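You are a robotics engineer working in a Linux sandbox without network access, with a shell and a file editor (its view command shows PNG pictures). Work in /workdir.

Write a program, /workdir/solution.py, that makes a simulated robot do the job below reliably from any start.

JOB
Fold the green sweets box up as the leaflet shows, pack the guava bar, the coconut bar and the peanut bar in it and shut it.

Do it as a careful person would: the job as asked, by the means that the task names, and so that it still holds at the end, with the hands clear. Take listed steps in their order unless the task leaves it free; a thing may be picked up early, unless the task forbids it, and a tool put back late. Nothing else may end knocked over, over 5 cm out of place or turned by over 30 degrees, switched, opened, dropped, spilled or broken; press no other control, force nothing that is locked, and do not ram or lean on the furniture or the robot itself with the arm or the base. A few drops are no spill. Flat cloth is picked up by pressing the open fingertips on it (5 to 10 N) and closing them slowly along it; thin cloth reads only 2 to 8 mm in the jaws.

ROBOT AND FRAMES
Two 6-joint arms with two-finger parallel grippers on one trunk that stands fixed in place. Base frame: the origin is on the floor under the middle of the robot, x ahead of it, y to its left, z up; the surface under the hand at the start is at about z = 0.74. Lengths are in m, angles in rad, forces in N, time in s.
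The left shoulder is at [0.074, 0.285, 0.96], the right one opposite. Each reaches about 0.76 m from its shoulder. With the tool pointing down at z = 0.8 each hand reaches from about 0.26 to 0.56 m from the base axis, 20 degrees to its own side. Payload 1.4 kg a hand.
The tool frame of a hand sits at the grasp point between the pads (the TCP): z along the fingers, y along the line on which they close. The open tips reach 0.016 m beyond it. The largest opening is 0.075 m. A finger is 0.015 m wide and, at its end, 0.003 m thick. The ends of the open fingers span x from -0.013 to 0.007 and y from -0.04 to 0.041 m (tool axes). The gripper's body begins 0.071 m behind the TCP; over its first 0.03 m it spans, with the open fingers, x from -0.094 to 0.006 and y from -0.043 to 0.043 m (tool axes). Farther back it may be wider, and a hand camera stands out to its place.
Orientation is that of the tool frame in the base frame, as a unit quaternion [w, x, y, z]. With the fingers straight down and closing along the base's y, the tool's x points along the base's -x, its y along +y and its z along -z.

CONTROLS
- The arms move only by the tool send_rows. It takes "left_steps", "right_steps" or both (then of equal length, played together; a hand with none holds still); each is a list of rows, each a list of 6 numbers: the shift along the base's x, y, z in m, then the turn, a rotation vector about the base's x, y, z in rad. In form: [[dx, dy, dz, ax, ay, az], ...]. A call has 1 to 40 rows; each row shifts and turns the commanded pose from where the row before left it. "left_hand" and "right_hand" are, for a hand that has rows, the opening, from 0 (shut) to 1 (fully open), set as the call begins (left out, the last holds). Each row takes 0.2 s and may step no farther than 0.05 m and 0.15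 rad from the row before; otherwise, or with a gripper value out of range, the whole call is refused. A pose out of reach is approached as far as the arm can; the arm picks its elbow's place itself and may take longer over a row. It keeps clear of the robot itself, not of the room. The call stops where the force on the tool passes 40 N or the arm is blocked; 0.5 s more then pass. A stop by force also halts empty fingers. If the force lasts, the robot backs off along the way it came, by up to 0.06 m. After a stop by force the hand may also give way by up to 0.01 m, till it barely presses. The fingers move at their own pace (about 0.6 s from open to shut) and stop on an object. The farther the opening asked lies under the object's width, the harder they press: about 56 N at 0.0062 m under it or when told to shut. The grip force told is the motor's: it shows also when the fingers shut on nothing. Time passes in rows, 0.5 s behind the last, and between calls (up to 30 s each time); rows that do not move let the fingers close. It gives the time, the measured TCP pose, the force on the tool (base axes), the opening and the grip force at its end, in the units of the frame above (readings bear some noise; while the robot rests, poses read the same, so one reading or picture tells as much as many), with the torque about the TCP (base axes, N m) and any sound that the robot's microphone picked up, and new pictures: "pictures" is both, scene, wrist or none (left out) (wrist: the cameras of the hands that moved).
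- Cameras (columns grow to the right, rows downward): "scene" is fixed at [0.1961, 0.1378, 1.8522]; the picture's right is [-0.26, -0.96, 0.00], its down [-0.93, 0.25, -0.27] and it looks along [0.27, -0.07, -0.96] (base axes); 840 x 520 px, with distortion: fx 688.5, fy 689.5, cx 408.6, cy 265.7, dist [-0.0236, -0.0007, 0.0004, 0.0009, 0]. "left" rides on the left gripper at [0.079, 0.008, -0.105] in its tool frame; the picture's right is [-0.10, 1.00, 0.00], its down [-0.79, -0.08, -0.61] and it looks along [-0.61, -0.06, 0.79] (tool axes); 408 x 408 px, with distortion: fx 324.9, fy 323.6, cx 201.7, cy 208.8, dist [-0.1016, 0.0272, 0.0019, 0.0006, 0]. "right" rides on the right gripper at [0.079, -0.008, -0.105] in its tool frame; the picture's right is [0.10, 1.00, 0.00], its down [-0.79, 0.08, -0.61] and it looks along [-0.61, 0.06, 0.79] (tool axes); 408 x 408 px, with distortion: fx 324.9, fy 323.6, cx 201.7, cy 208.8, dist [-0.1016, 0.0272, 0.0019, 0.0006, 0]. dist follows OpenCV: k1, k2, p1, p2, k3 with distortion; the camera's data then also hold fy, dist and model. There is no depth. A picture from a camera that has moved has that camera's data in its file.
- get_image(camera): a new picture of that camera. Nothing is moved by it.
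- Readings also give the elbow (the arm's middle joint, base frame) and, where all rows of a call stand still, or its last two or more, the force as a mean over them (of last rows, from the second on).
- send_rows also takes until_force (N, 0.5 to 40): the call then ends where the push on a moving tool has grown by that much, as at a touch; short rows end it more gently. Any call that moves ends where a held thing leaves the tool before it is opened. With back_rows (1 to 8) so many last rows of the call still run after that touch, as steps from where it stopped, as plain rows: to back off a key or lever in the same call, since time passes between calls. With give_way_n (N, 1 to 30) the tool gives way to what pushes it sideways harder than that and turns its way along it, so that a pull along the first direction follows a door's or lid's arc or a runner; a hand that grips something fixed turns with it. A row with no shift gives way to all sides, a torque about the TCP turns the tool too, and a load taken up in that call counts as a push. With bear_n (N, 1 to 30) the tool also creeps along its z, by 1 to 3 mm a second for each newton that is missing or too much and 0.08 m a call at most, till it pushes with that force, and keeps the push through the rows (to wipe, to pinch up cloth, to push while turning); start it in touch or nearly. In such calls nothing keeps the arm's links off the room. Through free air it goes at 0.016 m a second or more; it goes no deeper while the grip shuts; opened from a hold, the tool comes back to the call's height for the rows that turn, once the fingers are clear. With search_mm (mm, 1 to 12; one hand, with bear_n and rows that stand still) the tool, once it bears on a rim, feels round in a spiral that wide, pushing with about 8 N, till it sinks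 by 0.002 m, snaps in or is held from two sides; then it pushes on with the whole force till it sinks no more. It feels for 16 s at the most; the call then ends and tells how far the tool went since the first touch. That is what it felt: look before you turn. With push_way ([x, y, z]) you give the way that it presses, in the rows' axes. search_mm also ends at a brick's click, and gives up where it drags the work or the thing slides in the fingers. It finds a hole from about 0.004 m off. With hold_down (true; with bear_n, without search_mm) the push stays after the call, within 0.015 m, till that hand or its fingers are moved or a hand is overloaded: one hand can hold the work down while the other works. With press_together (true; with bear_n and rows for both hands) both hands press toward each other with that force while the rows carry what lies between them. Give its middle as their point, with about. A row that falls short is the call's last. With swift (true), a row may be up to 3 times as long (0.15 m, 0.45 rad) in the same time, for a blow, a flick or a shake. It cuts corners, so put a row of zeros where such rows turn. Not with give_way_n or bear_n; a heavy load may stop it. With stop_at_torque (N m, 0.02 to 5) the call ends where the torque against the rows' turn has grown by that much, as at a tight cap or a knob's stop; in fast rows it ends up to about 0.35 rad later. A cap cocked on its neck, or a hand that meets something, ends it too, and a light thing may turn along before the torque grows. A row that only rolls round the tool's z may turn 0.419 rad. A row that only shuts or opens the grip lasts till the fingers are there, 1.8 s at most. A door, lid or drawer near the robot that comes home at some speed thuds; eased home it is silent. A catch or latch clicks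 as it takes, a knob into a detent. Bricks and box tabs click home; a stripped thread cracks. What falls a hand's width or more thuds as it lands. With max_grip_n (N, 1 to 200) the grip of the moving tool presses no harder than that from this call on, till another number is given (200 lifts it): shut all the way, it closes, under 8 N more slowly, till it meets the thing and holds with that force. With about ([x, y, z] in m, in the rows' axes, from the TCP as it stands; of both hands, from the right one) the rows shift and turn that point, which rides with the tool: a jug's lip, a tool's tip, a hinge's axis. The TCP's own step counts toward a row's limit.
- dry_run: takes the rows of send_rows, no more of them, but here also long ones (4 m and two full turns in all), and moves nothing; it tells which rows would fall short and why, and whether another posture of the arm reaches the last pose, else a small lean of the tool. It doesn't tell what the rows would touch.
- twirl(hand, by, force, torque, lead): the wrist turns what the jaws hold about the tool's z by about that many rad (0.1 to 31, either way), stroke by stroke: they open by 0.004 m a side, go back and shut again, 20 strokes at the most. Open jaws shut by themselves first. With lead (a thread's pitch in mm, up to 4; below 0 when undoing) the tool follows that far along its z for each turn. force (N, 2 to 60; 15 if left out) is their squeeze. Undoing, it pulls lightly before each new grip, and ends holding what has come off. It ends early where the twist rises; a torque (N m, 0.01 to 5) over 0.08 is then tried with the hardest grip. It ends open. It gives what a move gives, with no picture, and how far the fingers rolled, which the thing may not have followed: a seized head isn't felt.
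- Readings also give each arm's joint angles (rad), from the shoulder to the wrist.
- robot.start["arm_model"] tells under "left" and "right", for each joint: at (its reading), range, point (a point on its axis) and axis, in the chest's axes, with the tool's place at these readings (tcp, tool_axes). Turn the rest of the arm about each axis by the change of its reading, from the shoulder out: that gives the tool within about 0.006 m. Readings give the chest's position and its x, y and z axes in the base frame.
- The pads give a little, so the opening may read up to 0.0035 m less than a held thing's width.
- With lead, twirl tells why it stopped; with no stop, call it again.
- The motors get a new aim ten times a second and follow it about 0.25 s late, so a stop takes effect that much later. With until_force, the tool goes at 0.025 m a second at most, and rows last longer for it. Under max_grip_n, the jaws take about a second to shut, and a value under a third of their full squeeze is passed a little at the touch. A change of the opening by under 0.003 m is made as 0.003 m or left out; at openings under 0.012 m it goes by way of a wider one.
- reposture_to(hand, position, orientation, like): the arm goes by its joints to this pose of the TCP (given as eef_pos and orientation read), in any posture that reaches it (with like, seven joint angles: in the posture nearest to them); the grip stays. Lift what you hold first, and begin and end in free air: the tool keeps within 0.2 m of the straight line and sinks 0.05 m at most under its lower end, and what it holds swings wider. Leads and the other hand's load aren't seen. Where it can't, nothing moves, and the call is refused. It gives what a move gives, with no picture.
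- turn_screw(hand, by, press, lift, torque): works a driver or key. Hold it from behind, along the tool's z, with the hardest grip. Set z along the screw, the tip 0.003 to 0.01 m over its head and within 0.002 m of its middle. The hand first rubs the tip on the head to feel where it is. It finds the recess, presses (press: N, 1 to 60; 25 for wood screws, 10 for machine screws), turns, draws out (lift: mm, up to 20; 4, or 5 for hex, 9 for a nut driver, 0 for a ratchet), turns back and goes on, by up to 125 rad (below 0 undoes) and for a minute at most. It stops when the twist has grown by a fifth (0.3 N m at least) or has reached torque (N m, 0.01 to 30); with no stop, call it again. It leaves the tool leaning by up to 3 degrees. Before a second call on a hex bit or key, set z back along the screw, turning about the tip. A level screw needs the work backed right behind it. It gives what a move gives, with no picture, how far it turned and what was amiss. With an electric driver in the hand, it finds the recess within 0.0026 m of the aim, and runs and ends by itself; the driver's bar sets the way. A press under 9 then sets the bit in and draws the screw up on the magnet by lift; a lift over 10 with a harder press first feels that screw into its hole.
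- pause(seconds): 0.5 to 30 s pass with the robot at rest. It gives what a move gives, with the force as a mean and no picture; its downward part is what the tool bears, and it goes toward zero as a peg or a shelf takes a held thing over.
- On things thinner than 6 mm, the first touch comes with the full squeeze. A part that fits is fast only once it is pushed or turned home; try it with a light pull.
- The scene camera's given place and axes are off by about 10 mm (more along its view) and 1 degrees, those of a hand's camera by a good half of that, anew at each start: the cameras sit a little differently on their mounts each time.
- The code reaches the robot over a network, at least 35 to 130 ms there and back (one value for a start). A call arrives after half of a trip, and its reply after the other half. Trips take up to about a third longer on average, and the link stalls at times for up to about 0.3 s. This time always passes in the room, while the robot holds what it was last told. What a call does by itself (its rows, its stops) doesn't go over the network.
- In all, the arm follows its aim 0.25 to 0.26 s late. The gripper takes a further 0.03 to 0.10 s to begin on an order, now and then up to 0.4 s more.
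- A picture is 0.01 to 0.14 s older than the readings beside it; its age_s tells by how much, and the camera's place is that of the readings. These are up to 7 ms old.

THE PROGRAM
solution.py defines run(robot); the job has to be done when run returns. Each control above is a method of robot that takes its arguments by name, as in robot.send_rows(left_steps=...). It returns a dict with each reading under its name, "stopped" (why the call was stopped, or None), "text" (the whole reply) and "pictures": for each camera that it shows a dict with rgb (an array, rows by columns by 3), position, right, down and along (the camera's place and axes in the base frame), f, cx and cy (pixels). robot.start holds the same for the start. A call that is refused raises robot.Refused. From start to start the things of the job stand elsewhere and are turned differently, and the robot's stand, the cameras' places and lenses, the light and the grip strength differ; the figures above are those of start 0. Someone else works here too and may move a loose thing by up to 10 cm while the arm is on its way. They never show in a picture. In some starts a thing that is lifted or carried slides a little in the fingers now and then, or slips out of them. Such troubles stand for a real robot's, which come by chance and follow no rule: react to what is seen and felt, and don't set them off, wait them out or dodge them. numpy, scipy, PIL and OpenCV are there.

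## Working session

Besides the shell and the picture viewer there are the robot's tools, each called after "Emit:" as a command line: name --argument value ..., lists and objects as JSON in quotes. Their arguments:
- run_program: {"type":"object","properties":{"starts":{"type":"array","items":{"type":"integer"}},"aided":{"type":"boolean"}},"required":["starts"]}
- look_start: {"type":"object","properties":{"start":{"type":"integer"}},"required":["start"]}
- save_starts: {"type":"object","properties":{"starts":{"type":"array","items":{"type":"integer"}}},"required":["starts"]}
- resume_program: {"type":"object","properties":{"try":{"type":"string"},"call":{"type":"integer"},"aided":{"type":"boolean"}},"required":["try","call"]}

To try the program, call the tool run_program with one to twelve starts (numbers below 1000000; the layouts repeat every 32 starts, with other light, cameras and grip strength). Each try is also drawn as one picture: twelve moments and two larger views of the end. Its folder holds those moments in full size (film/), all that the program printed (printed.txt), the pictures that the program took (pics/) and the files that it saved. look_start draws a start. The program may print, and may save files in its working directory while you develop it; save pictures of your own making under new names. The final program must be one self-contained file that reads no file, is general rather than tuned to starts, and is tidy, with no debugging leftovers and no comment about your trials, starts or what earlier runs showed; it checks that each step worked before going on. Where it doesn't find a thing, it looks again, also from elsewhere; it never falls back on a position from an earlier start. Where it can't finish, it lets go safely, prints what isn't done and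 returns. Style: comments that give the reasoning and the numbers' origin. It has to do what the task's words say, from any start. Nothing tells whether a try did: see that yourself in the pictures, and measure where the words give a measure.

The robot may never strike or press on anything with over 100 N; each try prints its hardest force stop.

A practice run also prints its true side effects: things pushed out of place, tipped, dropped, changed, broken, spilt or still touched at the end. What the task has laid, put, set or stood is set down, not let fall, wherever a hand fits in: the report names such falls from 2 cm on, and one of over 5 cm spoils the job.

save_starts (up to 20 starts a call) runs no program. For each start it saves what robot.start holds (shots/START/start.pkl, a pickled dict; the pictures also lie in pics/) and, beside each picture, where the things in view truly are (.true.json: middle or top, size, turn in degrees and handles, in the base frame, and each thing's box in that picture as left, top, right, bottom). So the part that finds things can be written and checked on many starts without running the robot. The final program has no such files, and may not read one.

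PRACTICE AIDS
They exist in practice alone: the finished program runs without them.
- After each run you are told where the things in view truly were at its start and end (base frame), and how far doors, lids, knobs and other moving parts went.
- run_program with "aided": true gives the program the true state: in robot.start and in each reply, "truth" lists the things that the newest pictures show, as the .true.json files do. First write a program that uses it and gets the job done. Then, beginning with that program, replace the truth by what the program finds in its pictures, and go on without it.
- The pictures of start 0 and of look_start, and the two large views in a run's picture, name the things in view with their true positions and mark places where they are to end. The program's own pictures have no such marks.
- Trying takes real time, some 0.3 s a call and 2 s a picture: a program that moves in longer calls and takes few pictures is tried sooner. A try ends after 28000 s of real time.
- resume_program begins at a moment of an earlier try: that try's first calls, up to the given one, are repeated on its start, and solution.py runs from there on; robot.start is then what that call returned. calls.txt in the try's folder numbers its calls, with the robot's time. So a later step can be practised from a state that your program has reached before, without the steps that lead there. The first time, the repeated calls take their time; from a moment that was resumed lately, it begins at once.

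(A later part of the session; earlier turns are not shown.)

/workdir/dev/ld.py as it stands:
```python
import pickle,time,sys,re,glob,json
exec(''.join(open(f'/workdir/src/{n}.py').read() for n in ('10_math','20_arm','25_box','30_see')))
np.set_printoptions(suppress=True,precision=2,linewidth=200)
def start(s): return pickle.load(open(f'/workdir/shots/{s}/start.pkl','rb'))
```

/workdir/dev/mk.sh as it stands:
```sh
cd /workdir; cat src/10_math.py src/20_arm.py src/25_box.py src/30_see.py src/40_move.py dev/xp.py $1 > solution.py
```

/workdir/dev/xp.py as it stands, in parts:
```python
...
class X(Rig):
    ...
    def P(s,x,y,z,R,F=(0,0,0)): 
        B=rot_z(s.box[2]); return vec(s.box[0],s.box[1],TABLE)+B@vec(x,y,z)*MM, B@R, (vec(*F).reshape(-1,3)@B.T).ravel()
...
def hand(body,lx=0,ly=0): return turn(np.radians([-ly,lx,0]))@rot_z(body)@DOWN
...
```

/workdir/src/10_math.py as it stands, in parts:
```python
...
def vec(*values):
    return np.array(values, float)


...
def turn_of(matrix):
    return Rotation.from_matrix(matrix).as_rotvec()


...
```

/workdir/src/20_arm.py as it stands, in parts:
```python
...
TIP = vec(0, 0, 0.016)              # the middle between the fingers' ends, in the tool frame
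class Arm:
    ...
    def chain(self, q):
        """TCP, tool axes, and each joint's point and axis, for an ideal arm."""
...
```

```bash
cd /workdir; cat src/30_see.py; for e in 8 9 10 11; do echo "## e$e"; cat dev/e$e.py; done
```

```text
# ---------------------------------------------------------------- cameras

def camera_axes(picture):
    axes = np.array([picture["right"], picture["down"], picture["along"]]).T
    return Rotation.from_matrix(axes).as_matrix()


def project(points, picture, camera):
    """Pixels of points seen from camera = (place, axes); far outside for points that are out of view."""
    local = (points - camera[0]) @ camera[1]
    depth = np.maximum(local[..., 2], 1e-3)
    x, y = local[..., 0] / depth, local[..., 1] / depth
    k1, k2, p1, p2, k3 = picture["dist"]
    r = np.minimum(x * x + y * y, 2.0)
    gain = 1 + r * (k1 + r * (k2 + r * k3))
    u = picture["f"] * (x * gain + 2 * p1 * x * y + p2 * (r + 2 * x * x)) + picture["cx"]
    v = picture["fy"] * (y * gain + p1 * (r + 2 * y * y) + 2 * p2 * x * y) + picture["cy"]
    return np.stack([u, v], -1)


def sample(image, pixels):
    pixels = np.clip(pixels, -1e4, 1e4).astype(np.float32)
    return cv2.remap(image, pixels[..., 0], pixels[..., 1], cv2.INTER_LINEAR)


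def is_green(rgb):
    red, green = rgb[..., 0], rgb[..., 1]
    return (green > 1.2 * red + 3) & (green > 40)


def is_table(rgb):
    red, green = rgb[..., 0], rgb[..., 1]
    return (red > 0.85 * green) & (red > 85)


# The flat blank's outline for x >= 0 (mm; origin in the middle of the floor panel, y toward the lid),
# measured in hand-camera pictures.
HALF = MM * np.array([
    (0, -108.6), (5.4, -109.9), (9.6, -114), (11, -119.4), (81.3, -119.4), (81.3, -117.3), (107.5, -115.6),
    (132.5, -101.6), (132.5, -63), (131, -59), (131, -57.9), (149, -57.9), (149, -53.8), (214.6, -50.7),
    (214.6, 50.7), (149, 53.8), (149, 57.9), (131, 57.9), (131, 59), (132.5, 63), (132.5, 101.6),
    (107.5, 115.6), (81.3, 117.3), (81.3, 120), (73.5, 120), (73.9, 121.9), (88.9, 127), (102, 136.6),
    (116.4, 153.8), (126, 169.2), (126, 203.9), (72.5, 222.9), (72.5, 231), (67.3, 231), (67.3, 268.5),
    (64.4, 275.4), (60.2, 280.8), (54.5, 284.3), (48, 286.3), (0, 286.3)])
OUTLINE = np.vstack([HALF, HALF[-2:0:-1] * [-1, 1]])
CARD = 0.003                        # the card's thickness


def outline_points():
    """Points every 3 mm along the outline, clear of its corners, with their outward normals."""
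    points, normals = [], []
    for a, b in zip(OUTLINE, np.roll(OUTLINE, -1, 0)):
        length = np.linalg.norm(b - a)
        along = (b - a) / length
        for s in np.arange(0.003, length - 0.002, 0.003):
            points.append([*(a + along * s), 0])
            normals.append([along[1], -along[0], 0])
    return np.array(points), np.array(normals)


RIM, RIM_NORMALS = outline_points()


def find_edges(picture, pixels, normals, reach):
    """Along each normal, within `reach` pixels, the steepest step from green card to bare table."""
    steps = np.arange(-reach - 4, reach + 4.1, 0.5)
    profile = sample(picture["rgb"].astype(np.float32), pixels[:, None] + normals[:, None] * steps[:, None])
    gap = 6
    crossing = is_green(profile)[:, :-2 * gap] & is_table(profile)[:, 2 * gap:]
    slope = ndimage.gaussian_filter1d(profile[..., 0], 1.5, axis=1, order=1)[:, gap:-gap]
    score = np.where(crossing, slope, -1)
    best, rows = score.argmax(1), np.arange(len(pixels))
    found = (score[rows, best] > 3) & (best > 0) & (best < score.shape[1] - 1)
    best = np.clip(best, 1, score.shape[1] - 2)
    before, peak, after = slope[rows, best - 1], slope[rows, best], slope[rows, best + 1]
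    fine = np.clip(0.5 * (before - after) / (before - 2 * peak + after - 1e-6), -1, 1)
    return found, pixels + normals * (steps[gap:-gap][best] + 0.5 * fine)[:, None]


def fit_flat(picture, camera, reaches=(40, 25, 15, 8, 4, 3)):
    """The camera's pose in the flat blank's frame, from a guess, and how well it is known.

    Returns (camera, square root of the information on its shift and turn), or None.
    """
    for reach in reaches:
        # Of a cut edge that faces the camera the foot borders on the table, of the others the top.
        facing = ((camera[0] - RIM) * RIM_NORMALS).sum(1) > 0
        points = RIM + np.where(facing, 0, CARD)[:, None] * UP
        pixels = project(points, picture, camera)
        along = project(points + cross(UP, RIM_NORMALS) * MM, picture, camera) - pixels
        normals = along[:, ::-1] * [1, -1] / (np.linalg.norm(along, axis=1)[:, None] + 1e-9)
        outward = project(points + RIM_NORMALS * MM, picture, camera) - pixels
        normals *= np.sign((normals * outward).sum(1))[:, None]
        found, edges = find_edges(picture, pixels, normals, reach)
        if found.sum() < 50:
            return None

        def moved(x, start=camera):
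            return start[0] + x[:3], turn(x[3:]) @ start[1]

        def misses(x):
            off = ((project(points[found], picture, moved(x)) - edges[found]) * normals[found]).sum(1)
            return np.r_[off, x[:3] * 8 * reach, x[3:] * 2.5 * reach]

        fit = least_squares(misses, np.zeros(6), loss="soft_l1", f_scale=max(0.5, reach / 8))
        camera = moved(fit.x)
    if np.median(np.abs(fit.fun)) > 0.5:
        return None
    return camera, np.linalg.inv(fit.jac.T @ fit.jac) * 0.5 ** 2


def find_fingertips(pictures):
    """Pixels of the two open fingers' ends. They are dark in every picture; the ground behind changes."""
    stack = np.array([p["rgb"].max(2) for p in pictures], np.float32)
    image = cv2.GaussianBlur(np.percentile(stack, 75, axis=0), (0, 0), 0.6)
    tips, zoom = [], 4
    for column in (63, 245):        # windows round where the nominal bracket puts the tips
        window = cv2.resize(image[135:245, column:column + 90], None, fx=zoom, fy=zoom)
        dark, light = np.percentile(window[-60:], 15), np.median(window[:100])
        for _ in range(2):
            labels = cv2.connectedComponents((window < (dark + light) / 2).astype(np.uint8))[1]
            rows, columns = np.nonzero(labels == np.bincount(labels[-1])[1:].argmax() + 1)
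            top = rows.min()
            middle = columns[rows <= top + 3 * zoom].mean()
            light = np.median(window[max(0, top - 5 * zoom):top - 2 * zoom, int(middle) - 8:int(middle) + 8])
        tips.append((column + (middle + 0.5) / zoom - 0.5, 135 + top / zoom - 0.5))
    return np.array(tips)


# The corners of the open fingertips that the camera sees, from the gripper's given sizes (tool frame).
SEEN_TIPS = np.array([(0.006, -0.0392, 0.016), (0.006, 0.0392, 0.016)])


def calibrate(arms, views, tips, blank):
    """Fit both arms' errors and the blank's place (x, y, turn in degrees) to views of the flat blank.

    views: (arm, readings, picture, camera in the blank's frame, its covariance); tips: pixels by hand.
    """
    sag = {arm.name: arm.sag.copy() for arm in arms}
    # What the model leaves unexplained: about 1 mm at the fingertips and 0.2 degrees.
    whiten = []
    for arm, q, _, camera, covariance in views:
        lever = camera[1] @ arm.bracket[1].T @ (arm.bracket[0] - TIP)
        spread = np.diag([0.0008] * 3 + [0.003] * 3)
        spread[:3, 3:] = cross(np.eye(3), lever).T * 0.003
        whiten.append(np.linalg.inv(np.linalg.cholesky(covariance + spread @ spread.T)))

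    def misses(x):
        out = []
        for arm, part in zip(arms, x[3:].reshape(-1, 18)):
            arm.mount, arm.offset, arm.sag = part[:6], part[6:12], sag[arm.name] + part[12:]
            # The sheet's figures: brackets within 6 mm and 0.6 degrees, hands within a few degrees.
            out += [part[:3] / 0.005, part[3:6] / 0.008, part[6:12] / vec(.02, .04, .04, .06, .025, .025),
                    part[12:] / vec(1e-4, .002, .002, .006, .006, 1e-4)]
            picture = next(v[2] for v in views if v[0] is arm)
            camera = (arm.bracket[0] + part[:3], turn(part[3:6]) @ arm.bracket[1])
            out.append((project(SEEN_TIPS, picture, camera) - tips[arm.name]).ravel() / 0.7)
        origin, axes = vec(x[0], x[1], TABLE), turn([0, 0, x[2]])
        for (arm, q, _, camera, _), weights in zip(views, whiten):
            place, looks = arm.camera(q)
            out.append(weights @ np.r_[axes.T @ (place - origin) - camera[0],
                                       turn_of(axes.T @ looks @ camera[1].T)])
        return np.concatenate(out)

    guess = np.r_[blank[0], blank[1], np.radians(blank[2]), np.zeros(18 * len(arms))]
    fit = least_squares(misses, guess, loss="soft_l1", f_scale=2.0, x_scale=0.01)
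    left_over = misses(fit.x)[-6 * len(views):]
    return vec(fit.x[0], fit.x[1], np.degrees(fit.x[2])), np.sqrt(np.mean(left_over ** 2))


## e8
def exp(x):
    L,R=x.left,x.right
    W=(.39,.02,-183)
    drag(x,W); drag(x,W)
    x.go(R,(0,254,80,hand(180)),opening=75)
    pry(x,L,(35,-119.4),(0,-1),180,top=38,pitch=-12,tag='front'); x.upd(x.reply)
    pry(x,R,(0,286.3),(0,1),180,top=38,tag='tuck')
    x.go(L,(30,-135,50,hand(180,0,-45)),opening=0)
    x.go(R,(0,35,60,hand(180,0,35)),opening=0,tag='ready'); x.upd(x.reply)
    x.hold(R,0,35,hand(180,0,35),F=20)
    H=lambda l:hand(180,0,l)
    x.go(L,(30,-132,8,H(-45)),step=15); x.go(L,(30,-130,1.5,H(-45)),(30,-100,1.5,H(-45)),step=6,tag='under')
    def sw(t,r=45,lean=-45):
        n=fold({'front':t})['front'][0]@UP
        return (*on_panel('front',30,-56.6-r,{'front':t},2),H(lean),n*(3 if t<170 else 10))
    x.go(L,*[sw(t) for t in (20,35,50,70,90)],step=10,tag='f90')
    x.go(L,*[sw(t,42) for t in (110,130,150,165)],sw(175,35,-52),step=10,tag='f175')
    x.lift_off(R,40); x.say('off',R)
## e9
RESUME=('025_start15',38)
def exp(x):
    L,R=x.left,x.right
    H=lambda l:hand(180,0,l)
    x.go(R,(0,200,70,H(40)),(0,305,40,H(52)),tag='R'); x.upd(x.reply)
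    x.go(R,(0,296,8,H(52)),step=15); x.go(R,(0,290,3,H(52)),(0,273,3,H(52)),step=4,tag='under')
    def tk(t,lid,tuck,lean=52):
        A={'back':t,'lid':lid,'tuck':tuck}; n=fold(A)['back'][0]@UP
        off=np.interp(t+lid+tuck,[19,60],[11,2])
        return (*on_panel('tuck',0,272,A,off),H(lean),n*1)
    def sw(t,r,lean,x_=0,f=None,lid=0):
        A={'back':t,'lid':lid}; n=fold(A)['back'][0]@UP
        return (*on_panel('lid' if r>63 else 'back',x_,56.6+r,A,2),H(lean),n*(f or 220/r))
    x.go(R,tk(3,3,20),tk(10,8,22),tk(20,12,22),step=10,tag='b20')
    x.go(R,tk(30,14,22),tk(45,15,22),step=20,tag='b45')
    x.go(R,tk(60,15,22),tk(75,15,22),step=20,tag='b75')
    x.go(R,sw(80,160,52,lid=13),sw(85,100,52,lid=10),sw(90,50,50),step=15,tag='b90')
    x.go(R,sw(105,50,45),sw(120,50,40),sw(133,50,30,f=6),step=10,tag='b133')
    x.go(L,(30,-35,35,H(-52)),(30,-65,52,H(-55)),(30,-130,55,H(-55)),(30,-200,70,H(-45)),step=15,tag='Lout')
    x.go(R,sw(145,50,20,f=9),step=10,tag='b145')
    x.go(R,sw(155,50,15,f=13),step=10,tag='b155')
    x.go(R,sw(163,50,15,f=16),step=10,tag='b163')
    x.take(x.robot.pause(seconds=5))
    x.go(R,sw(150,55,25,f=1),sw(130,55,35,f=.1),sw(100,55,45,f=.1),sw(70,75,55,f=.1),step=15,tag='rel')
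    x.go(L,(0,-160,200,hand(180,0,-20)),tag='look')
    x.take(x.robot.send_rows(left_steps=[[0]*6],pictures='both')); x.say('end')
## e10
RESUME=('027_start15',46)
def exp(x):
    L,R=x.left,x.right
    H=lambda l:hand(180,0,l)
    def sw(t,r,lean,f=0):
        A={'back':t}; return (*on_panel('back',0,56.6+r,A,2),H(lean),fold(A)['back'][0]@UP*f)
    x.go(L,(30,-22,8,H(-47),L.push[:3]@rot_z(x.box[2])),step=8)
    x.go(R,sw(140,52,25,10),sw(150,52,20,15),step=8,wait=25,tag='press')
    x.go(R,sw(140,52,25,5),sw(125,52,35,1),sw(100,52,45),sw(70,52,58),step=12,tag='rel')
    x.go(R,(0,180,90,H(50)),(0,260,150,H(20)))
    def fw(t,r=42,f=0):
        A={'front':t}; return (*on_panel('front',30,-56.6-r,A,2),H(-47),fold(A)['front'][0]@UP*f)
    x.go(L,fw(145,f=4),fw(120),fw(95),fw(70),(30,-110,80,H(-40)),step=12,tag='Lrel'); x.upd(x.reply)
    x.go(L,(30,-57,110,hand(180)),opening=35); x.go(L,(30,-57,40,hand(180)),step=15); x.settle(L)
    x.go(L,(30,-57,40,hand(180)),opening=0,wait=3,tag='pinch'); x.upd(x.reply)
    b0=x.box.copy(); d=vec(.39,-.035,-112)-b0; d[2]=wrap(d[2]); ps=[]
    for t in np.linspace(0,1,8):
        x.box=b0+d*t; ps.append(x.P(30,-57,44,hand(180)))
    x.move(R,(vec(.33,-.40,.95),DOWN))
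    x.move(L,*ps,x.P(30,-57,40,hand(180)),step=.015); x.go(L,(30,-57,40,hand(180)),opening=35,wait=2)
    x.go(L,(30,-57,110,hand(180)),tag='carried'); x.upd(x.reply); print(x.box*[1000,1000,1])
    x.move(L,(vec(.33,.25,.95),DOWN))
    HR=hand(180,45,0)
    x.go(R,(150,-57,130,HR),(90,-57,92,HR),opening=35); x.go(R,(40,-57,42,HR),step=15); x.settle(R)
    x.go(R,(40,-57,42,HR),opening=0,wait=3,tag='pinchR')
    b0=x.box.copy(); d=vec(.39,-.035,-90)-b0; ps=[]
    for t in np.linspace(0,1,4):
        x.box=b0+d*t; ps.append(x.P(40,-57,45,HR))
    x.move(R,*ps,x.P(40,-57,42,HR),step=.015); x.go(R,(40,-57,42,HR),opening=35,wait=2)
    x.go(R,(90,-57,92,HR),(150,-57,130,HR))
    look(x,'C'); print(x.box*[1000,1000,1])

    U={'front':88,'back':88}
    x.hold(L,-125,-8,hand(30,-30,-12),F=18)
    ear(x,1,'front ear',U); ear(x,1,'back ear',U)
    x.lift_off(L,60); look(x,'ears')
## e11
RESUME=('029_start15',88)
def exp(x):
    L,R=x.left,x.right; s=1
    x.go(R,(182,-8,90,hand(90,0,-25)))
    pry(x,R,(214.6,-8),(1,0),90,top=36,pitch=28,tag='RI'); x.upd(x.reply)
    pinch_front(x,-1)
    side_up(x,1)
    H=hand(90,0,-28)
    def rl(i,f=3,r=45):
        A={('outer',1):90,('top',1):22,('inner',1):i}; p=on_panel(('inner',1),152.9+r,-8,A,0); w=max(87-p[0],12)
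        return (87-w/2,p[1],p[2],H,(0,0,-f)),w
    p,w=rl(62); x.go(R,p,opening=w,step=9,tag=f'open w{w:.0f}')
    for i,f in ((80,3),(100,3),(115,2),(130,1),(145,0)):
        p,w=rl(i,f); x.go(R,p,opening=w,step=8,tag=f'roll{i} w{w:.0f}')
    x.go(R,(80,-8,26,H),opening=0,wait=4,tag='squeeze'); print(R.width)
    x.robot.get_image(camera='scene')
    x.go(R,(80,-8,26,H,(0,0,-20)),wait=2,tag='down'); print(R.width)
    x.go(R,(80,-8,26,H),wait=1); x.go(R,(80,-8,26,H),opening=25,wait=3,tag='let')
    x.go(R,(80,-40,90,H),step=12,tag='out')
```

```bash
cd /workdir; cat dev/geo.py dev/hand.py dev/g2.py dev/base.py; cat runs/030_start15/printed.txt | tail -30; ls runs/029_start15 runs/029_start15/film; grep -i -n "body" runs/030_start15/calls.txt | head
```

```text
exec(open('/workdir/dev/ld.py').read())
S=start(17); A={h:Arm(h,S) for h in HANDS}; L,R=A['left'],A['right']
def grid(a,b,n): return [np.array(a)+(np.array(b)-np.array(a))*t for t in np.linspace(0,1,n)]
def balls(a,q):
    p,Rm,P,X=a.real(q); s=a.side; out=[]
    def add(name,pts,r,tool=True):
        for c in pts: out.append((name,*(p+Rm@(np.array(c)*MM) if tool else c),r*MM))
    add('tip',grid((2,0,12),(0,0,-10),3),6)
    add('fin',grid((-3,0,-25),(-20,0,-20),2),10); add('fin',grid((-8,0,-45),(-40,0,-45),3),14);add('fin',grid((-12,0,-62),(-60,0,-62),3),17)
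    for y in (-28,0,28): add('body',grid((-9,y,-86),(-79,y,-86),4),16)
    add('motor',grid((-44,0,-115),(-44,0,-190),4),32)
    add('cam',[(82,8*s,-110)],22); add('boom',grid((0,0,-110),(65,8*s,-110),6),6)
    add('j5',grid(P[4],P[4]-X[4]*.03*np.sign(-X[4]@(P[4]-P[5])),2),38,False)
    add('j4',grid(P[3]-X[3]*.01,P[3]+X[3]*.01,2),38,False)
    add('fore',grid(P[3],P[2],7)[1:],38,False)
    return [o[0] for o in out],np.array([o[1:] for o in out])
def dist(ql,qr):
    n1,b1=balls(L,ql); n2,b2=balls(R,qr)
    d=np.linalg.norm(b1[:,None,:3]-b2[None,:,:3],axis=2)-b1[:,None,3]-b2[None,:,3]
    i,j=np.unravel_index(d.argmin(),d.shape); return round(d[i,j]*1000),(n1[i],n2[j])
def tool(yaw=0,pitch=0,roll=0): return rot_z(yaw)@rot_x(roll)@rot_y(-pitch)@DOWN
BOX=[.395,-.019,-77]
def P(x,y,z,Rm): B=rot_z(BOX[2]); return vec(BOX[0],BOX[1],TABLE)+B@vec(x,y,z)*MM,B@Rm
def ik(a,pose):
    j1=np.arctan2(pose[0][1]-.3*a.side,pose[0][0]-.06)
    best=None
    for roll in (0,1.5,-1.5):
        q=a.solve(pose,vec(j1,.5,1.4,1.0,1.57,roll))
        if q is not None and (best is None or a.margin(q)>a.margin(best)): best=q
    return best
def check(pl,pr):
    ql,qr=ik(L,pl),ik(R,pr)
    if ql is None or qr is None: return ql,qr
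    low=[round(float((b[3:,2]-b[3:,3]).min()-TABLE)*1000) for b in (balls(L,ql)[1],balls(R,qr)[1])]
    return round(L.margin(ql),2),round(R.margin(qr),2),dist(ql,qr),low
exec(open('/workdir/dev/hand.py').read())
BOX=[.38,0,-90]
def show(tag,angles,l=None,r=None):
    """l, r = (x,y,z,R[,opening mm])"""
    qs={};s=tag+':'
    for a,p in ((L,l),(R,r)):
        if p is None: continue
        q=ik(a,P(*p[:4])); qs[a]=q
        if q is None: s+=f' {a.name[0].upper()} NOIK'
        else:
            m=np.minimum(q-a.limits[:,0],a.limits[:,1]-q); s+=f' {a.name[0].upper()} m{m.min():.2f}j{m.argmin()+1}'
        s+=' '+' '.join(f'{k}{v}' for k,v in sorted(clear(p[:3],p[3],angles,p[4] if len(p)>4 else 0,a.side).items()) if not (k.startswith('tip') and v>3))
    if len(qs)==2 and all(q is not None for q in qs.values()): s+=' | %d %s'%dist(qs[L],qs[R])
    print(s)
# offline clearance checker: hand point cloud against panels
def _cloud(open_mm,side):
    pts=[];nm=[]
    def add(n,p): pts.extend(p); nm.extend([n]*len(p))
    zs=np.r_[np.arange(16,-20,-3.),np.arange(-20,-72,-5.)]
    xs=np.interp(-zs,[-16,0,22,42,50,72],[-4,-19,-43,-75,-94,-94])
    for z,x0 in zip(zs,xs):
        t=3+.22*(16-z)
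        for s in (-1,1):
            n='tip' if z>-5 else 'fin'
            y0=s*open_mm/2
            X=np.linspace(x0,7,max(2,int((7-x0)/5)+1))
            tt=np.minimum(t,3+(X-x0)*.6+ (t if z<-48 else 0))
            add(n,[(x,y0+s*u,z) for x,u in zip(X,tt)]); 
            if open_mm>3: add(n,[(x,y0,z) for x in X])
            add(n,[(7,y0+s*u,z) for u in np.linspace(0,t,max(2,int(t/4)+1))]); add(n,[(x0,y0,z)])
    def box(n,lo,hi,d=7):
        g=[np.linspace(a,b,max(2,int((b-a)/d)+1)) for a,b in zip(lo,hi)]
        G=np.stack(np.meshgrid(*g),-1).reshape(-1,3); on=((G==lo)|(G==hi)).any(1); add(n,G[on].tolist())
    box('body',(-94,-43,-88),(7,43,-71))
    for z in np.arange(-95,-200,-8): add('motor',[(-44+31*np.cos(a),31*np.sin(a),z) for a in np.arange(0,6.28,.25)])
    box('cam',(70,8*side-15,-132),(100,8*side+15,-100)); add('boom',[(x,8*side*max(x,0)/79+dy,-123) for x in range(-10,72,4) for dy in (-4,4)])
    return np.array(nm),np.array(pts)*MM
_C={}
def cloud(open_mm,side):
    k=(round(open_mm),side)
    if k not in _C: _C[k]=_cloud(*k)
    return _C[k]
def pdist(P,poly):
    a=poly[:,:2]; b=np.roll(a,-1,0); d=b-a; w=P[:,None,:2]-a
    t=np.clip((w*d).sum(2)/(d*d).sum(1),0,1); e=np.linalg.norm(w-t[...,None]*d,axis=2).min(1)
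    cr=((a[:,1]>P[:,None,1])!=(b[:,1]>P[:,None,1]))&(P[:,None,0]<a[:,0]+d[:,0]*(P[:,None,1]-a[:,1])/(d[:,1]+1e-12))
    e=np.where(cr.sum(1)%2==1,0,e)
    return np.hypot(e,np.abs(P[:,2]-CARD/2))-CARD/2
def nm(k): return k if isinstance(k,str) else ('R' if k[1]>0 else 'L')+k[0].replace(' ','')
def clear(tip,Rm,angles,open_mm=0,side=1,lim=10):
    """tip (mm) and tool axes in the box frame -> close (part,panel) pairs in mm"""
    names,pts=cloud(open_mm,side); W=np.array(tip)*MM+(pts-TIP)@Rm.T; out={}
    for k,(ax,sh) in fold(angles).items():
        loc=(W-sh)@ax; poly=PANELS[k][3]
        near=((loc>poly.min(0)-lim*MM-CARD)&(loc<poly.max(0)+lim*MM+CARD)).all(1)
        if not near.any(): continue
        d=pdist(loc[near],poly)/MM
        for n in set(names[near]):
            m=d[names[near]==n].min()
            if m<lim: out[n+'/'+nm(k)]=round(float(m))
    for n in ('fin','body','motor','cam'):
        m=W[names==n,2].min()/MM
        if m<lim: out[n+'/table']=round(float(m))
    return out
def hand(body,lx=0,ly=0):
    """body side toward yaw `body` (box frame); the hand leans by lx toward +x and ly toward +y (degrees)"""
    return turn(np.radians([-ly,lx,0]))@rot_z(body)@DOWN
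def mir(Rm): return np.diag([-1.,1,1])@Rm@np.diag([1.,-1,1])
exec(open('/workdir/dev/geo.py').read())
U={'front':88,'back':88,'lid':-5,'tuck':19}
BOX=[.39,.02,-180]; show('pinchW',U,l=(30,-57,40,hand(180),25))
BOX=[.39,-.02,-110]; show('pinchC',U,l=(30,-57,40,hand(180),25))
for BOX in ([.39,-.02,-90],):
    HL=(-125,0,3,hand(60,-20,0))
    for a,b,lx,ly in ((-25,30,10,-10),(0,30,10,-10),(45,30,15,-5),(90,35,15,0),(120,40,10,5),(155,45,5,10)):
        A={**U,('front ear',1):a}; p=on_panel('front ear' and ('front ear',1),79.8+38,-56.6-24,A,4)
        show(f'FE{a} {p.round()}',A,l=HL,r=(*p,hand(b,lx,ly)))
    for a,b,lx,ly in ((-25,70,38,0),(0,65,38,0),(30,50,36,-5),(60,35,33,-12),(90,20,25,-20),(120,10,10,-25),(155,10,0,-28)):
        A={**U,('front ear',1):90,('back ear',1):a}; p=on_panel(('back ear',1),79.8+38,56.6+24,A,4)
        show(f'BE{a} {p.round()}',A,l=HL,r=(*p,hand(b,lx,ly)))
    U.update({(e,s):90 for e in ('front ear','back ear') for s in (1,-1)})
    HL=(-40,-57,42,hand(0,-45,0),3)
    show('pry',U,l=HL,r=(182,0,0,hand(90),75)); show('pry38',U,l=HL,r=(176,0,25,hand(90,-38,0),66))
    for o,i,lx,ly in ((0,16,45,0),(45,25,45,-15),(90,25,30,-25),(90,60,10,-28)):
        A={**U,('outer',1):o,('top',1):10,('inner',1):i}; p=on_panel(('inner',1),152.9+48,-8,A,3)
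        show(f'S{o},{i} {p.round()}',A,l=HL,r=(*p,hand(90,lx,ly)))
    for i in (70,100,130,150):
        A={**U,('outer',1):90,('top',1):22,('inner',1):i}; p=on_panel(('inner',1),152.9+45,-8,A,0); w=88-p[0]
        show(f'R{i} {p.round()} w{w:.0f}',A,l=HL,r=(88-w/2,p[1],p[2],hand(90,0,-28),w))
import numpy as np, cv2, pickle, time
from scipy.spatial.transform import Rotation as Rot
np.set_printoptions(suppress=True, precision=4, linewidth=200)
def rv(v): return Rot.from_rotvec(np.asarray(v,float)).as_matrix()
def logR(R): return Rot.from_matrix(R).as_rotvec()
def quat(q): return Rot.from_quat([q[1],q[2],q[3],q[0]]).as_matrix()
DOWN=np.diag([-1.,1,-1])
def Rz(a): return rv([0,0,np.radians(a)])
def Ry(a): return rv([0,np.radians(a),0])
def Rx(a): return rv([np.radians(a),0,0])
stopped: None ["right hand out of reach, approached as far as the arm can: row 8 (row 8: the arm would meet the robot's body; short by 0.005 m and 0.017 rad)"]
stopped: None ["right hand out of reach, approached as far as the arm can: row 1 (row 1: the arm would meet the robot's body; short by 0.008 m and 0.035 rad)"]
stopped: None ["right hand out of reach, approached as far as the arm can: row 1 (row 1: the arm would meet the robot's body; short by 0.009 m and 0.035 rad)"]
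97 RI top 187,-14,-1 g 187,-14,-1 F -0,-2,23 B68 F73 LFE-14 RBE88 RFE96 BOX 2 0 1 y0 t0
   w 0.0684 0.0684
stopped: None ["right hand out of reach, approached as far as the arm can: row 1 (row 1: the arm would meet the robot's body; short by 0.002 m and 0.087 rad)"]
99 RI off 208,-81,32 g 182,-8,63 F -1,2,-1 B70 F74 LFE-14 RBE88 RFE96 BOX 17 -25 1 y-6 t0
105 pinch -41,-61,39 g -40,-57,42 F -1,-1,14 B71 F90 LBE-8 LFE-14 RBE88 RFE96 
stopped: None ["right hand out of reach, approached as far as the arm can: row 8 (row 8: the arm would meet the robot's body; short by 0.005 m and 0.052 rad)"]
stopped: stopped in row 4 (left hand): the force on the tool passed its limit at 41 N (the readings are from after the stop); the commanded pose is now the measured one []
108 under 204,-9,6 g 203,-8,3 F 2,2,-1 B71 F91 LBE-8 LFE-14 RBE88 RFE96 BOX 2 -1 1 y0 t0
110 up 61,-8,119 g 65,-8,114 F 1,-1,-0 B71 F91 L-2 LBE-8 LFE-14 RBE88 RFE96 BOX 2 -1 1 y0 t0
111 over 38,-15,80 g 37,-8,82 F 1,0,-0 B71 F91 L-2 LBE-8 LFE-14 RBE88 RFE96 BOX 2 -1 1 y0 t0
112 open w51 65,-16,77 g 62,-8,77 F -2,1,0 B71 F91 L-2 LBE-8 LFE-14 RBE88 RFE96 BOX 2 -1 1 y0 t0
113 roll80 w51 67,-16,60 g 62,-8,63 F -0,-0,0 B71 F91 L-2 LBE-8 LFE-14 RBE88 RFE96 BOX 2 -1 1 y0 t0
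114 roll100 w45 69,-17,44 g 64,-8,48 F -2,0,1 B71 F91 LBE-8 LFE-14 RBE88 RFE96 BOX 2 -1 1 y0 t0
115 roll115 w38 71,-15,38 g 68,-8,39 F -1,-0,1 B71 F91 LBE-8 LFE-14 RBE88 RFE96 BOX 2 -1 1 y0 t0
116 roll130 w29 73,-12,34 g 73,-8,32 F -0,-0,1 B71 F91 LBE-8 LFE-14 RBE88 RFE96 BOX 2 -1 1 y0 t0
117 roll145 w18 76,-10,31 g 78,-8,27 F -1,-1,0 B71 F91 LBE-8 LFE-14 RBE88 RFE96 BOX 2 -1 1 y0 t0
118 squeeze 80,-9,30 g 80,-8,26 F 1,-1,3 B71 F92 LBE-8 LFE-14 RBE88 RFE92 BOX 2 -1 1 y0 t1
0.0022
stopped: None ["right hand out of reach, approached as far as the arm can: row 3 (row 3: the arm would meet the robot's body; short by 0.009 m and 0.035 rad)"]
119 down 81,-10,29 g 80,-8,26 F 1,0,15 B71 F92 LFE-14 RBE88 RFE92 BOX 2 -1 2 y0 t1
0.0022
stopped: None ["right hand out of reach, approached as far as the arm can: row 1 (row 1: the arm would meet the robot's body; short by 0.029 m and 0.087 rad)"]
stopped: stopped in row 2 (left hand): the force on the tool passed its limit at 46 N (the readings are from after the stop); the commanded pose is now the measured one []
121 let 90,-23,17 g 80,-8,26 F -0,-0,0 B71 F91 LBE-8 LFE-14 RBE88 RFE92 BOX 8 -2 4 y-1 t2
122 out 77,-37,96 g 80,-40,90 F 1,-0,-1 B71 F92 LBE-8 LFE-14 RBE88 RFE92 BOX 4 -3 2 y-1 t1
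runs/029_start15:
calls.txt
film
film.png
log.pkl
pics
printed.txt
solution.py

runs/029_start15/film:
00_99s.png
01_109s.png
02_117s.png
03_132s.png
04_140s.png
05_147s.png
06_154s.png
07_163s.png
08_174s.png
09_197s.png
10_198s.png
11_198s.png
```

View /workdir/runs/029_start15/film.png

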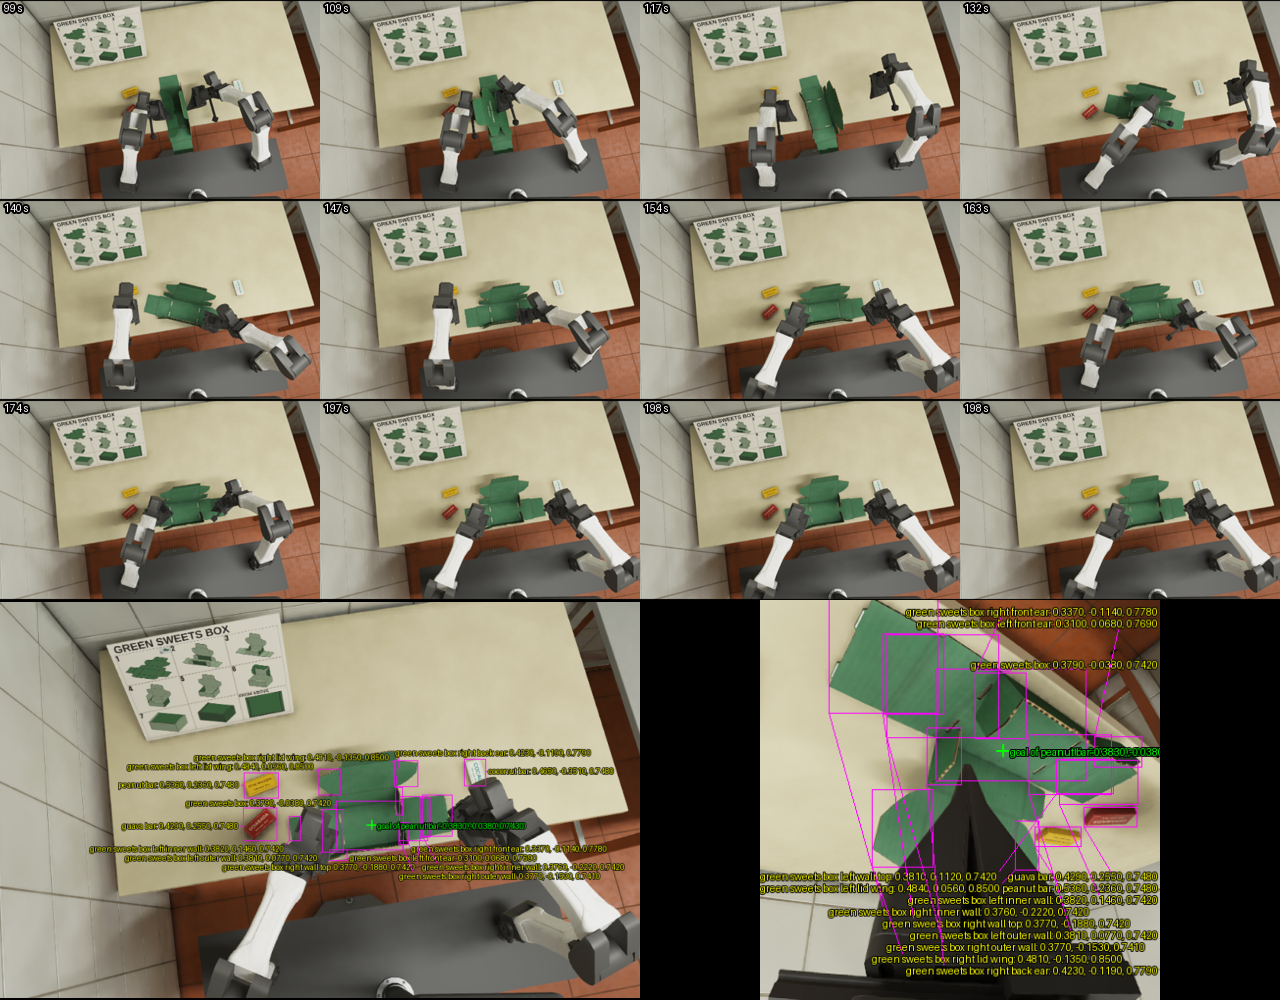

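View /workdir/start0/pics/000_scene.png

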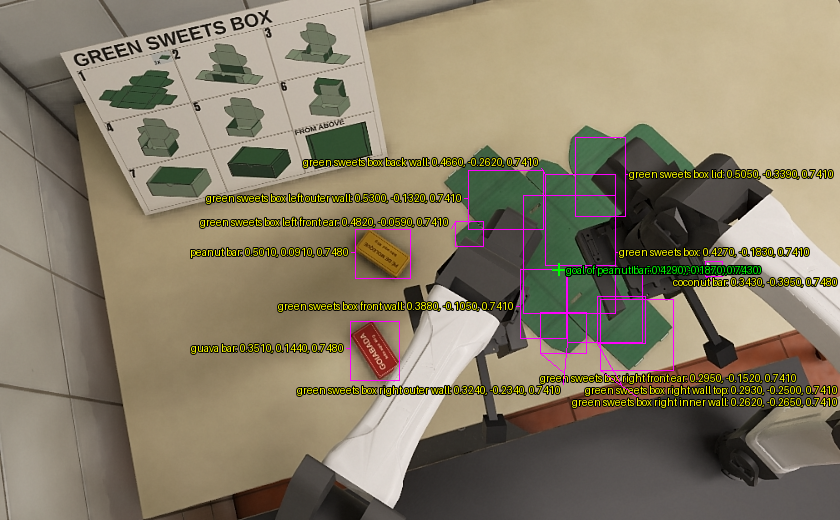

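```bash
cd /workdir; cat > dev/e12.py <<'EOF'
import re
def exp(x):
    R=x.right; p0,R0=R.chain(R.q)[:2]
    x.box=vec(.45,-.035,-90)
    for y in (182,):
      for z in (-60,0,60):
        for name,H in (('90,0,0',hand(90,0,0)),('90,0,-15',hand(90,0,-15)),('90,0,-28',hand(90,0,-28)),('90,45,-10',hand(90,45,-10)),('90,45,-25',hand(90,45,-25)),('60,0,-25',hand(60,0,-25)),('180,0,-30',hand(180,0,-30)),('180,0,-50',hand(180,0,-50))):
            p,Rm,_=x.P(y,0,z,H); p=p-Rm@TIP
            rows=[np.r_[0.15,-.05,0,0,0,0].tolist(),np.r_[p-p0-[.15,-.05,0],turn_of(Rm@R0.T)].tolist(),[-.25,0,0,0,0,0]]
            r=x.robot.dry_run(right_steps=rows)
            t=r['text']
            m=re.findall(r'row \d[^)]*?short by [\d.]+ m',t)
            print(y,z,name,m if m else t[:200])
    print(t, r.keys())
EOF
sh dev/mk.sh dev/e12.py
```

```text
(no output)
```

Emit:
run_program --starts '[15]' --aided true

```text
start 15: the program ran to its end; ended at 2 s after 24 calls; force stops 0; side effects: none; picture: runs/031_start15/film.png
truly, at the start (base frame, m): green sweets box middle [0.458, -0.019, 0.741], turned -160.0 degrees; guava bar middle [0.429, 0.255, 0.748], turned -56.0 degrees; green sweets box inside top [0.459, -0.022, 0.743], turned -160.0 degrees; coconut bar middle [0.465, -0.351, 0.748], turned -177.0 degrees; peanut bar middle [0.536, 0.236, 0.748], turned -78.0 degrees; green sweets box right inner wall middle [0.285, -0.083, 0.741], turned to -0.0 degrees (shut 90.0, open 0.0); green sweets box right wall top middle [0.317, -0.071, 0.741], turned to -0.0 degrees (shut 90.0, open 0.0); green sweets box right outer wall middle [0.35, -0.059, 0.741], turned to -0.0 degrees (shut 90.0, open 0.0); green sweets box right back ear middle [0.39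, -0.136, 0.741], turned to 0.0 degrees (shut 90.0, open 0.0); green sweets box right lid wing middle [0.429, -0.216, 0.741], turned to 0.0 degrees (shut 90.0, open 0.0); green sweets box right front ear middle [0.329, 0.026, 0.741], turned to -0.0 degrees (shut 90.0, open 0.0); green sweets box back wall middle [0.489, -0.101, 0.741], turned to -0.0 degrees (shut 90.0, open 0.0); green sweets box lid middle [0.519, -0.182, 0.741], turned to -0.0 degrees (shut 90.0, open 0.0); green sweets box front wall middle [0.427, 0.064, 0.741], turned to 0.0 degrees (shut 90.0, open 0.0); green sweets box tuck flap middle [0.547, -0.26, 0.741], turned to -0.0 degrees (shut 90.0, open 0.0); green sweets box left back ear middle [0.586, -0.063, 0.741], turned to 0.0 degrees (shut 90.0, open 0.0)
truly, at the end (base frame, m): green sweets box middle [0.458, -0.019, 0.741], turned -160.0 degrees; guava bar middle [0.429, 0.255, 0.748], turned -56.0 degrees; green sweets box inside top [0.459, -0.022, 0.743], turned -160.0 degrees; coconut bar middle [0.465, -0.351, 0.748], turned -177.0 degrees; peanut bar middle [0.536, 0.236, 0.748], turned -78.0 degrees; green sweets box right inner wall middle [0.285, -0.083, 0.741], turned to -0.0 degrees (shut 90.0, open 0.0); green sweets box right wall top middle [0.317, -0.071, 0.741], turned to -0.0 degrees (shut 90.0, open 0.0); green sweets box right outer wall middle [0.35, -0.059, 0.741], turned to -0.0 degrees (shut 90.0, open 0.0); green sweets box right back ear middle [0.39, -0.136, 0.741], turned to 0.0 degrees (shut 90.0, open 0.0); green sweets box right lid wing middle [0.429, -0.216, 0.741], turned to 0.0 degrees (shut 90.0, open 0.0); green sweets box right front ear middle [0.329, 0.026, 0.741], turned to -0.0 degrees (shut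 90.0, open 0.0); green sweets box back wall middle [0.489, -0.101, 0.741], turned to -0.0 degrees (shut 90.0, open 0.0); green sweets box lid middle [0.519, -0.182, 0.741], turned to -0.0 degrees (shut 90.0, open 0.0); green sweets box front wall middle [0.427, 0.064, 0.741], turned to 0.0 degrees (shut 90.0, open 0.0); green sweets box tuck flap middle [0.547, -0.26, 0.741], turned to -0.0 degrees (shut 90.0, open 0.0); green sweets box left back ear middle [0.586, -0.063, 0.741], turned to 0.0 degrees (shut 90.0, open 0.0)
truly, parts that move: green sweets box right inner wall turns from 90 (shut) to 0 (open) degrees: -0 at the start, -0 to -0 on the way, -0 at the end; green sweets box right wall top turns from 90 (shut) to 0 (open) degrees: -0 at the start, -0 to -0 on the way, -0 at the end; green sweets box right outer wall turns from 90 (shut) to 0 (open) degrees: -0 at the start, -0 to -0 on the way, -0 at the end; green sweets box right back ear turns from 90 (shut) to 0 (open) degrees: 0 at the start, 0 to 0 on the way, 0 at the end; green sweets box right lid wing turns from 90 (shut) to 0 (open) degrees: 0 at the start, 0 to 0 on the way, 0 at the end; green sweets box right front ear turns from 90 (shut) to 0 (open) degrees: -0 at the start, -0 to -0 on the way, -0 at the end; green sweets box back wall turns from 90 (shut) to 0 (open) degrees: -0 at the start, -0 to -0 on the way, -0 at the end; green sweets box lid turns from 90 (shut) to 0 (open) degrees: -0 at the start, -0 to -0 on the way, -0 at the end
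 the shoulder); short by 0.02 m and 0.0 rad; no clear posture reaches the last pose from here)
182 0 60,0,-25 right hand would fall short: row 1, 3 (row 1: joint 4 at its end (1 is at the shoulder); short by 0.02 m and 0.0 rad; no clear posture reaches the last pose from here)
182 0 180,0,-30 right hand would fall short: row 1, 3 (row 1: joint 4 at its end (1 is at the shoulder); short by 0.02 m and 0.0 rad; no clear posture reaches the last pose from here)
182 0 180,0,-50 right hand would fall short: row 1, 3 (row 1: joint 4 at its end (1 is at the shoulder); short by 0.02 m and 0.0 rad; no clear posture reaches the last pose from here)
182 60 90,0,0 right hand would fall short: row 1 (row 1: joint 4 at its end (1 is at the shoulder); short by 0.02 m and 0.0 rad; another posture of the arm reaches the last pose)
182 60 90,0,-15 right hand would fall short: row 1 (row 1: joint 4 at its end (1 is at the shoulder); short by 0.02 m and 0.0 rad; no clear posture reaches the last pose from here; it does with the tool turned by [-0
182 60 90,0,-28 right hand would fall short: row 1, 3 (row 1: joint 4 at its end (1 is at the shoulder); short by 0.02 m and 0.0 rad; no clear posture reaches the last pose from here; it does with the tool turned by 
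182 60 90,45,-10 right hand would fall short: row 1, 3 (row 1: joint 4 at its end (1 is at the shoulder); short by 0.02 m and 0.0 rad; no clear posture reaches the last pose from here; it does with the tool turned by 
182 60 90,45,-25 right hand would fall short: row 1, 3 (row 1: joint 4 at its end (1 is at the shoulder); short by 0.02 m and 0.0 rad; no clear posture reaches the last pose from here; it does with the tool turned by 
182 60 60,0,-25 right hand would fall short: row 1, 3 (row 1: joint 4 at its end (1 is at the shoulder); short by 0.02 m and 0.0 rad; no clear posture reaches the last pose from here)
182 60 180,0,-30 right hand would fall short: row 1, 3 (row 1: joint 4 at its end (1 is at the shoulder); short by 0.02 m and 0.0 rad; no clear posture reaches the last pose from here)
182 60 180,0,-50 right hand would fall short: row 1, 3 (row 1: joint 4 at its end (1 is at the shoulder); short by 0.02 m and 0.0 rad; no clear posture reaches the last pose from here)
right hand would fall short: row 1, 3 (row 1: joint 4 at its end (1 is at the shoulder); short by 0.02 m and 0.0 rad; no clear posture reaches the last pose from here) dict_keys(['stopped', 'text', 'right hand would fall short', 'truth', 'pictures'])
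```

```bash
cd /workdir; cat > dev/e12.py <<'EOF'
import re
def exp(x):
    R=x.right; p0,R0=R.chain(R.q)[:2]
    x.box=vec(.47,-.035,-90); out=[]
    for y in (182,60):
      for z in (-60,0,60):
        for name,H in (('90,0,0',hand(90,0,0)),('90,0,-15',hand(90,0,-15)),('90,0,-28',hand(90,0,-28)),('90,45,-10',hand(90,45,-10)),('90,45,-25',hand(90,45,-25)),('60,0,-25',hand(60,0,-25)),('180,0,-30',hand(180,0,-30)),('180,0,-50',hand(180,0,-50))):
            p,Rm,_=x.P(y,0,z,H); p=p-Rm@TIP; d=vec(.12,-.03,-.1)
            rows=[np.r_[d,0,0,0].tolist(),np.r_[p-p0-d,turn_of(Rm@R0.T)].tolist(),[-.3,0,0,0,0,0]]
            t=x.robot.dry_run(right_steps=rows)['text']
            m=re.search(r'\(row (\d): ([^;]*); short by ([\d.]+) m',t)
            out.append((y,z,name,m.groups() if m else t))
    open('out.txt','w').write('\n'.join(map(str,out)))
EOF
sh dev/mk.sh dev/e12.py
```

```text
(no output)
```

Emit:
run_program --starts '[15]'

```text
start 15: the program ran to its end; ended at 3 s after 48 calls; force stops 0; side effects: none; picture: runs/032_start15/film.png
truly, at the start (base frame, m): green sweets box middle [0.458, -0.019, 0.741], turned -160.0 degrees; guava bar middle [0.429, 0.255, 0.748], turned -56.0 degrees; green sweets box inside top [0.459, -0.022, 0.743], turned -160.0 degrees; coconut bar middle [0.465, -0.351, 0.748], turned -177.0 degrees; peanut bar middle [0.536, 0.236, 0.748], turned -78.0 degrees; green sweets box right inner wall middle [0.285, -0.083, 0.741], turned to -0.0 degrees (shut 90.0, open 0.0); green sweets box right wall top middle [0.317, -0.071, 0.741], turned to -0.0 degrees (shut 90.0, open 0.0); green sweets box right outer wall middle [0.35, -0.059, 0.741], turned to -0.0 degrees (shut 90.0, open 0.0); green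 sweets box right back ear middle [0.39, -0.136, 0.741], turned to 0.0 degrees (shut 90.0, open 0.0); green sweets box right lid wing middle [0.429, -0.216, 0.741], turned to 0.0 degrees (shut 90.0, open 0.0); green sweets box right front ear middle [0.329, 0.026, 0.741], turned to -0.0 degrees (shut 90.0, open 0.0); green sweets box back wall middle [0.489, -0.101, 0.741], turned to -0.0 degrees (shut 90.0, open 0.0); green sweets box lid middle [0.519, -0.182, 0.741], turned to -0.0 degrees (shut 90.0, open 0.0); green sweets box front wall middle [0.427, 0.064, 0.741], turned to 0.0 degrees (shut 90.0, open 0.0); green sweets box tuck flap middle [0.547, -0.26, 0.741], turned to -0.0 degrees (shut 90.0, open 0.0); green sweets box left back ear middle [0.586, -0.063, 0.741], turned to 0.0 degrees (shut 90.0, open 0.0)
truly, at the end (base frame, m): green sweets box middle [0.458, -0.019, 0.741], turned -160.0 degrees; guava bar middle [0.429, 0.255, 0.748], turned -56.0 degrees; green sweets box inside top [0.459, -0.022, 0.743], turned -160.0 degrees; coconut bar middle [0.465, -0.351, 0.748], turned -177.0 degrees; peanut bar middle [0.536, 0.236, 0.748], turned -78.0 degrees; green sweets box right inner wall middle [0.285, -0.083, 0.741], turned to -0.0 degrees (shut 90.0, open 0.0); green sweets box right wall top middle [0.317, -0.071, 0.741], turned to -0.0 degrees (shut 90.0, open 0.0); green sweets box right outer wall middle [0.35, -0.059, 0.741], turned to -0.0 degrees (shut 90.0, open 0.0); green sweets box right back ear middle [0.39, -0.136, 0.741], turned to 0.0 degrees (shut 90.0, open 0.0); green sweets box right lid wing middle [0.429, -0.216, 0.741], turned to 0.0 degrees (shut 90.0, open 0.0); green sweets box right front ear middle [0.329, 0.026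, 0.741], turned to -0.0 degrees (shut 90.0, open 0.0); green sweets box back wall middle [0.489, -0.101, 0.741], turned to -0.0 degrees (shut 90.0, open 0.0); green sweets box lid middle [0.519, -0.182, 0.741], turned to -0.0 degrees (shut 90.0, open 0.0); green sweets box front wall middle [0.427, 0.064, 0.741], turned to 0.0 degrees (shut 90.0, open 0.0); green sweets box tuck flap middle [0.547, -0.26, 0.741], turned to -0.0 degrees (shut 90.0, open 0.0); green sweets box left back ear middle [0.586, -0.063, 0.741], turned to 0.0 degrees (shut 90.0, open 0.0)
truly, parts that move: green sweets box right inner wall turns from 90 (shut) to 0 (open) degrees: -0 at the start, -0 to -0 on the way, -0 at the end; green sweets box right wall top turns from 90 (shut) to 0 (open) degrees: -0 at the start, -0 to -0 on the way, -0 at the end; green sweets box right outer wall turns from 90 (shut) to 0 (open) degrees: -0 at the start, -0 to -0 on the way, -0 at the end; green sweets box right back ear turns from 90 (shut) to 0 (open) degrees: 0 at the start, 0 to 0 on the way, 0 at the end; green sweets box right lid wing turns from 90 (shut) to 0 (open) degrees: 0 at the start, 0 to 0 on the way, 0 at the end; green sweets box right front ear turns from 90 (shut) to 0 (open) degrees: -0 at the start, -0 to -0 on the way, -0 at the end; green sweets box back wall turns from 90 (shut) to 0 (open) degrees: -0 at the start, -0 to -0 on the way, -0 at the end; green sweets box lid turns from 90 (shut) to 0 (open) degrees: -0 at the start, -0 to -0 on the way, -0 at the end
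```

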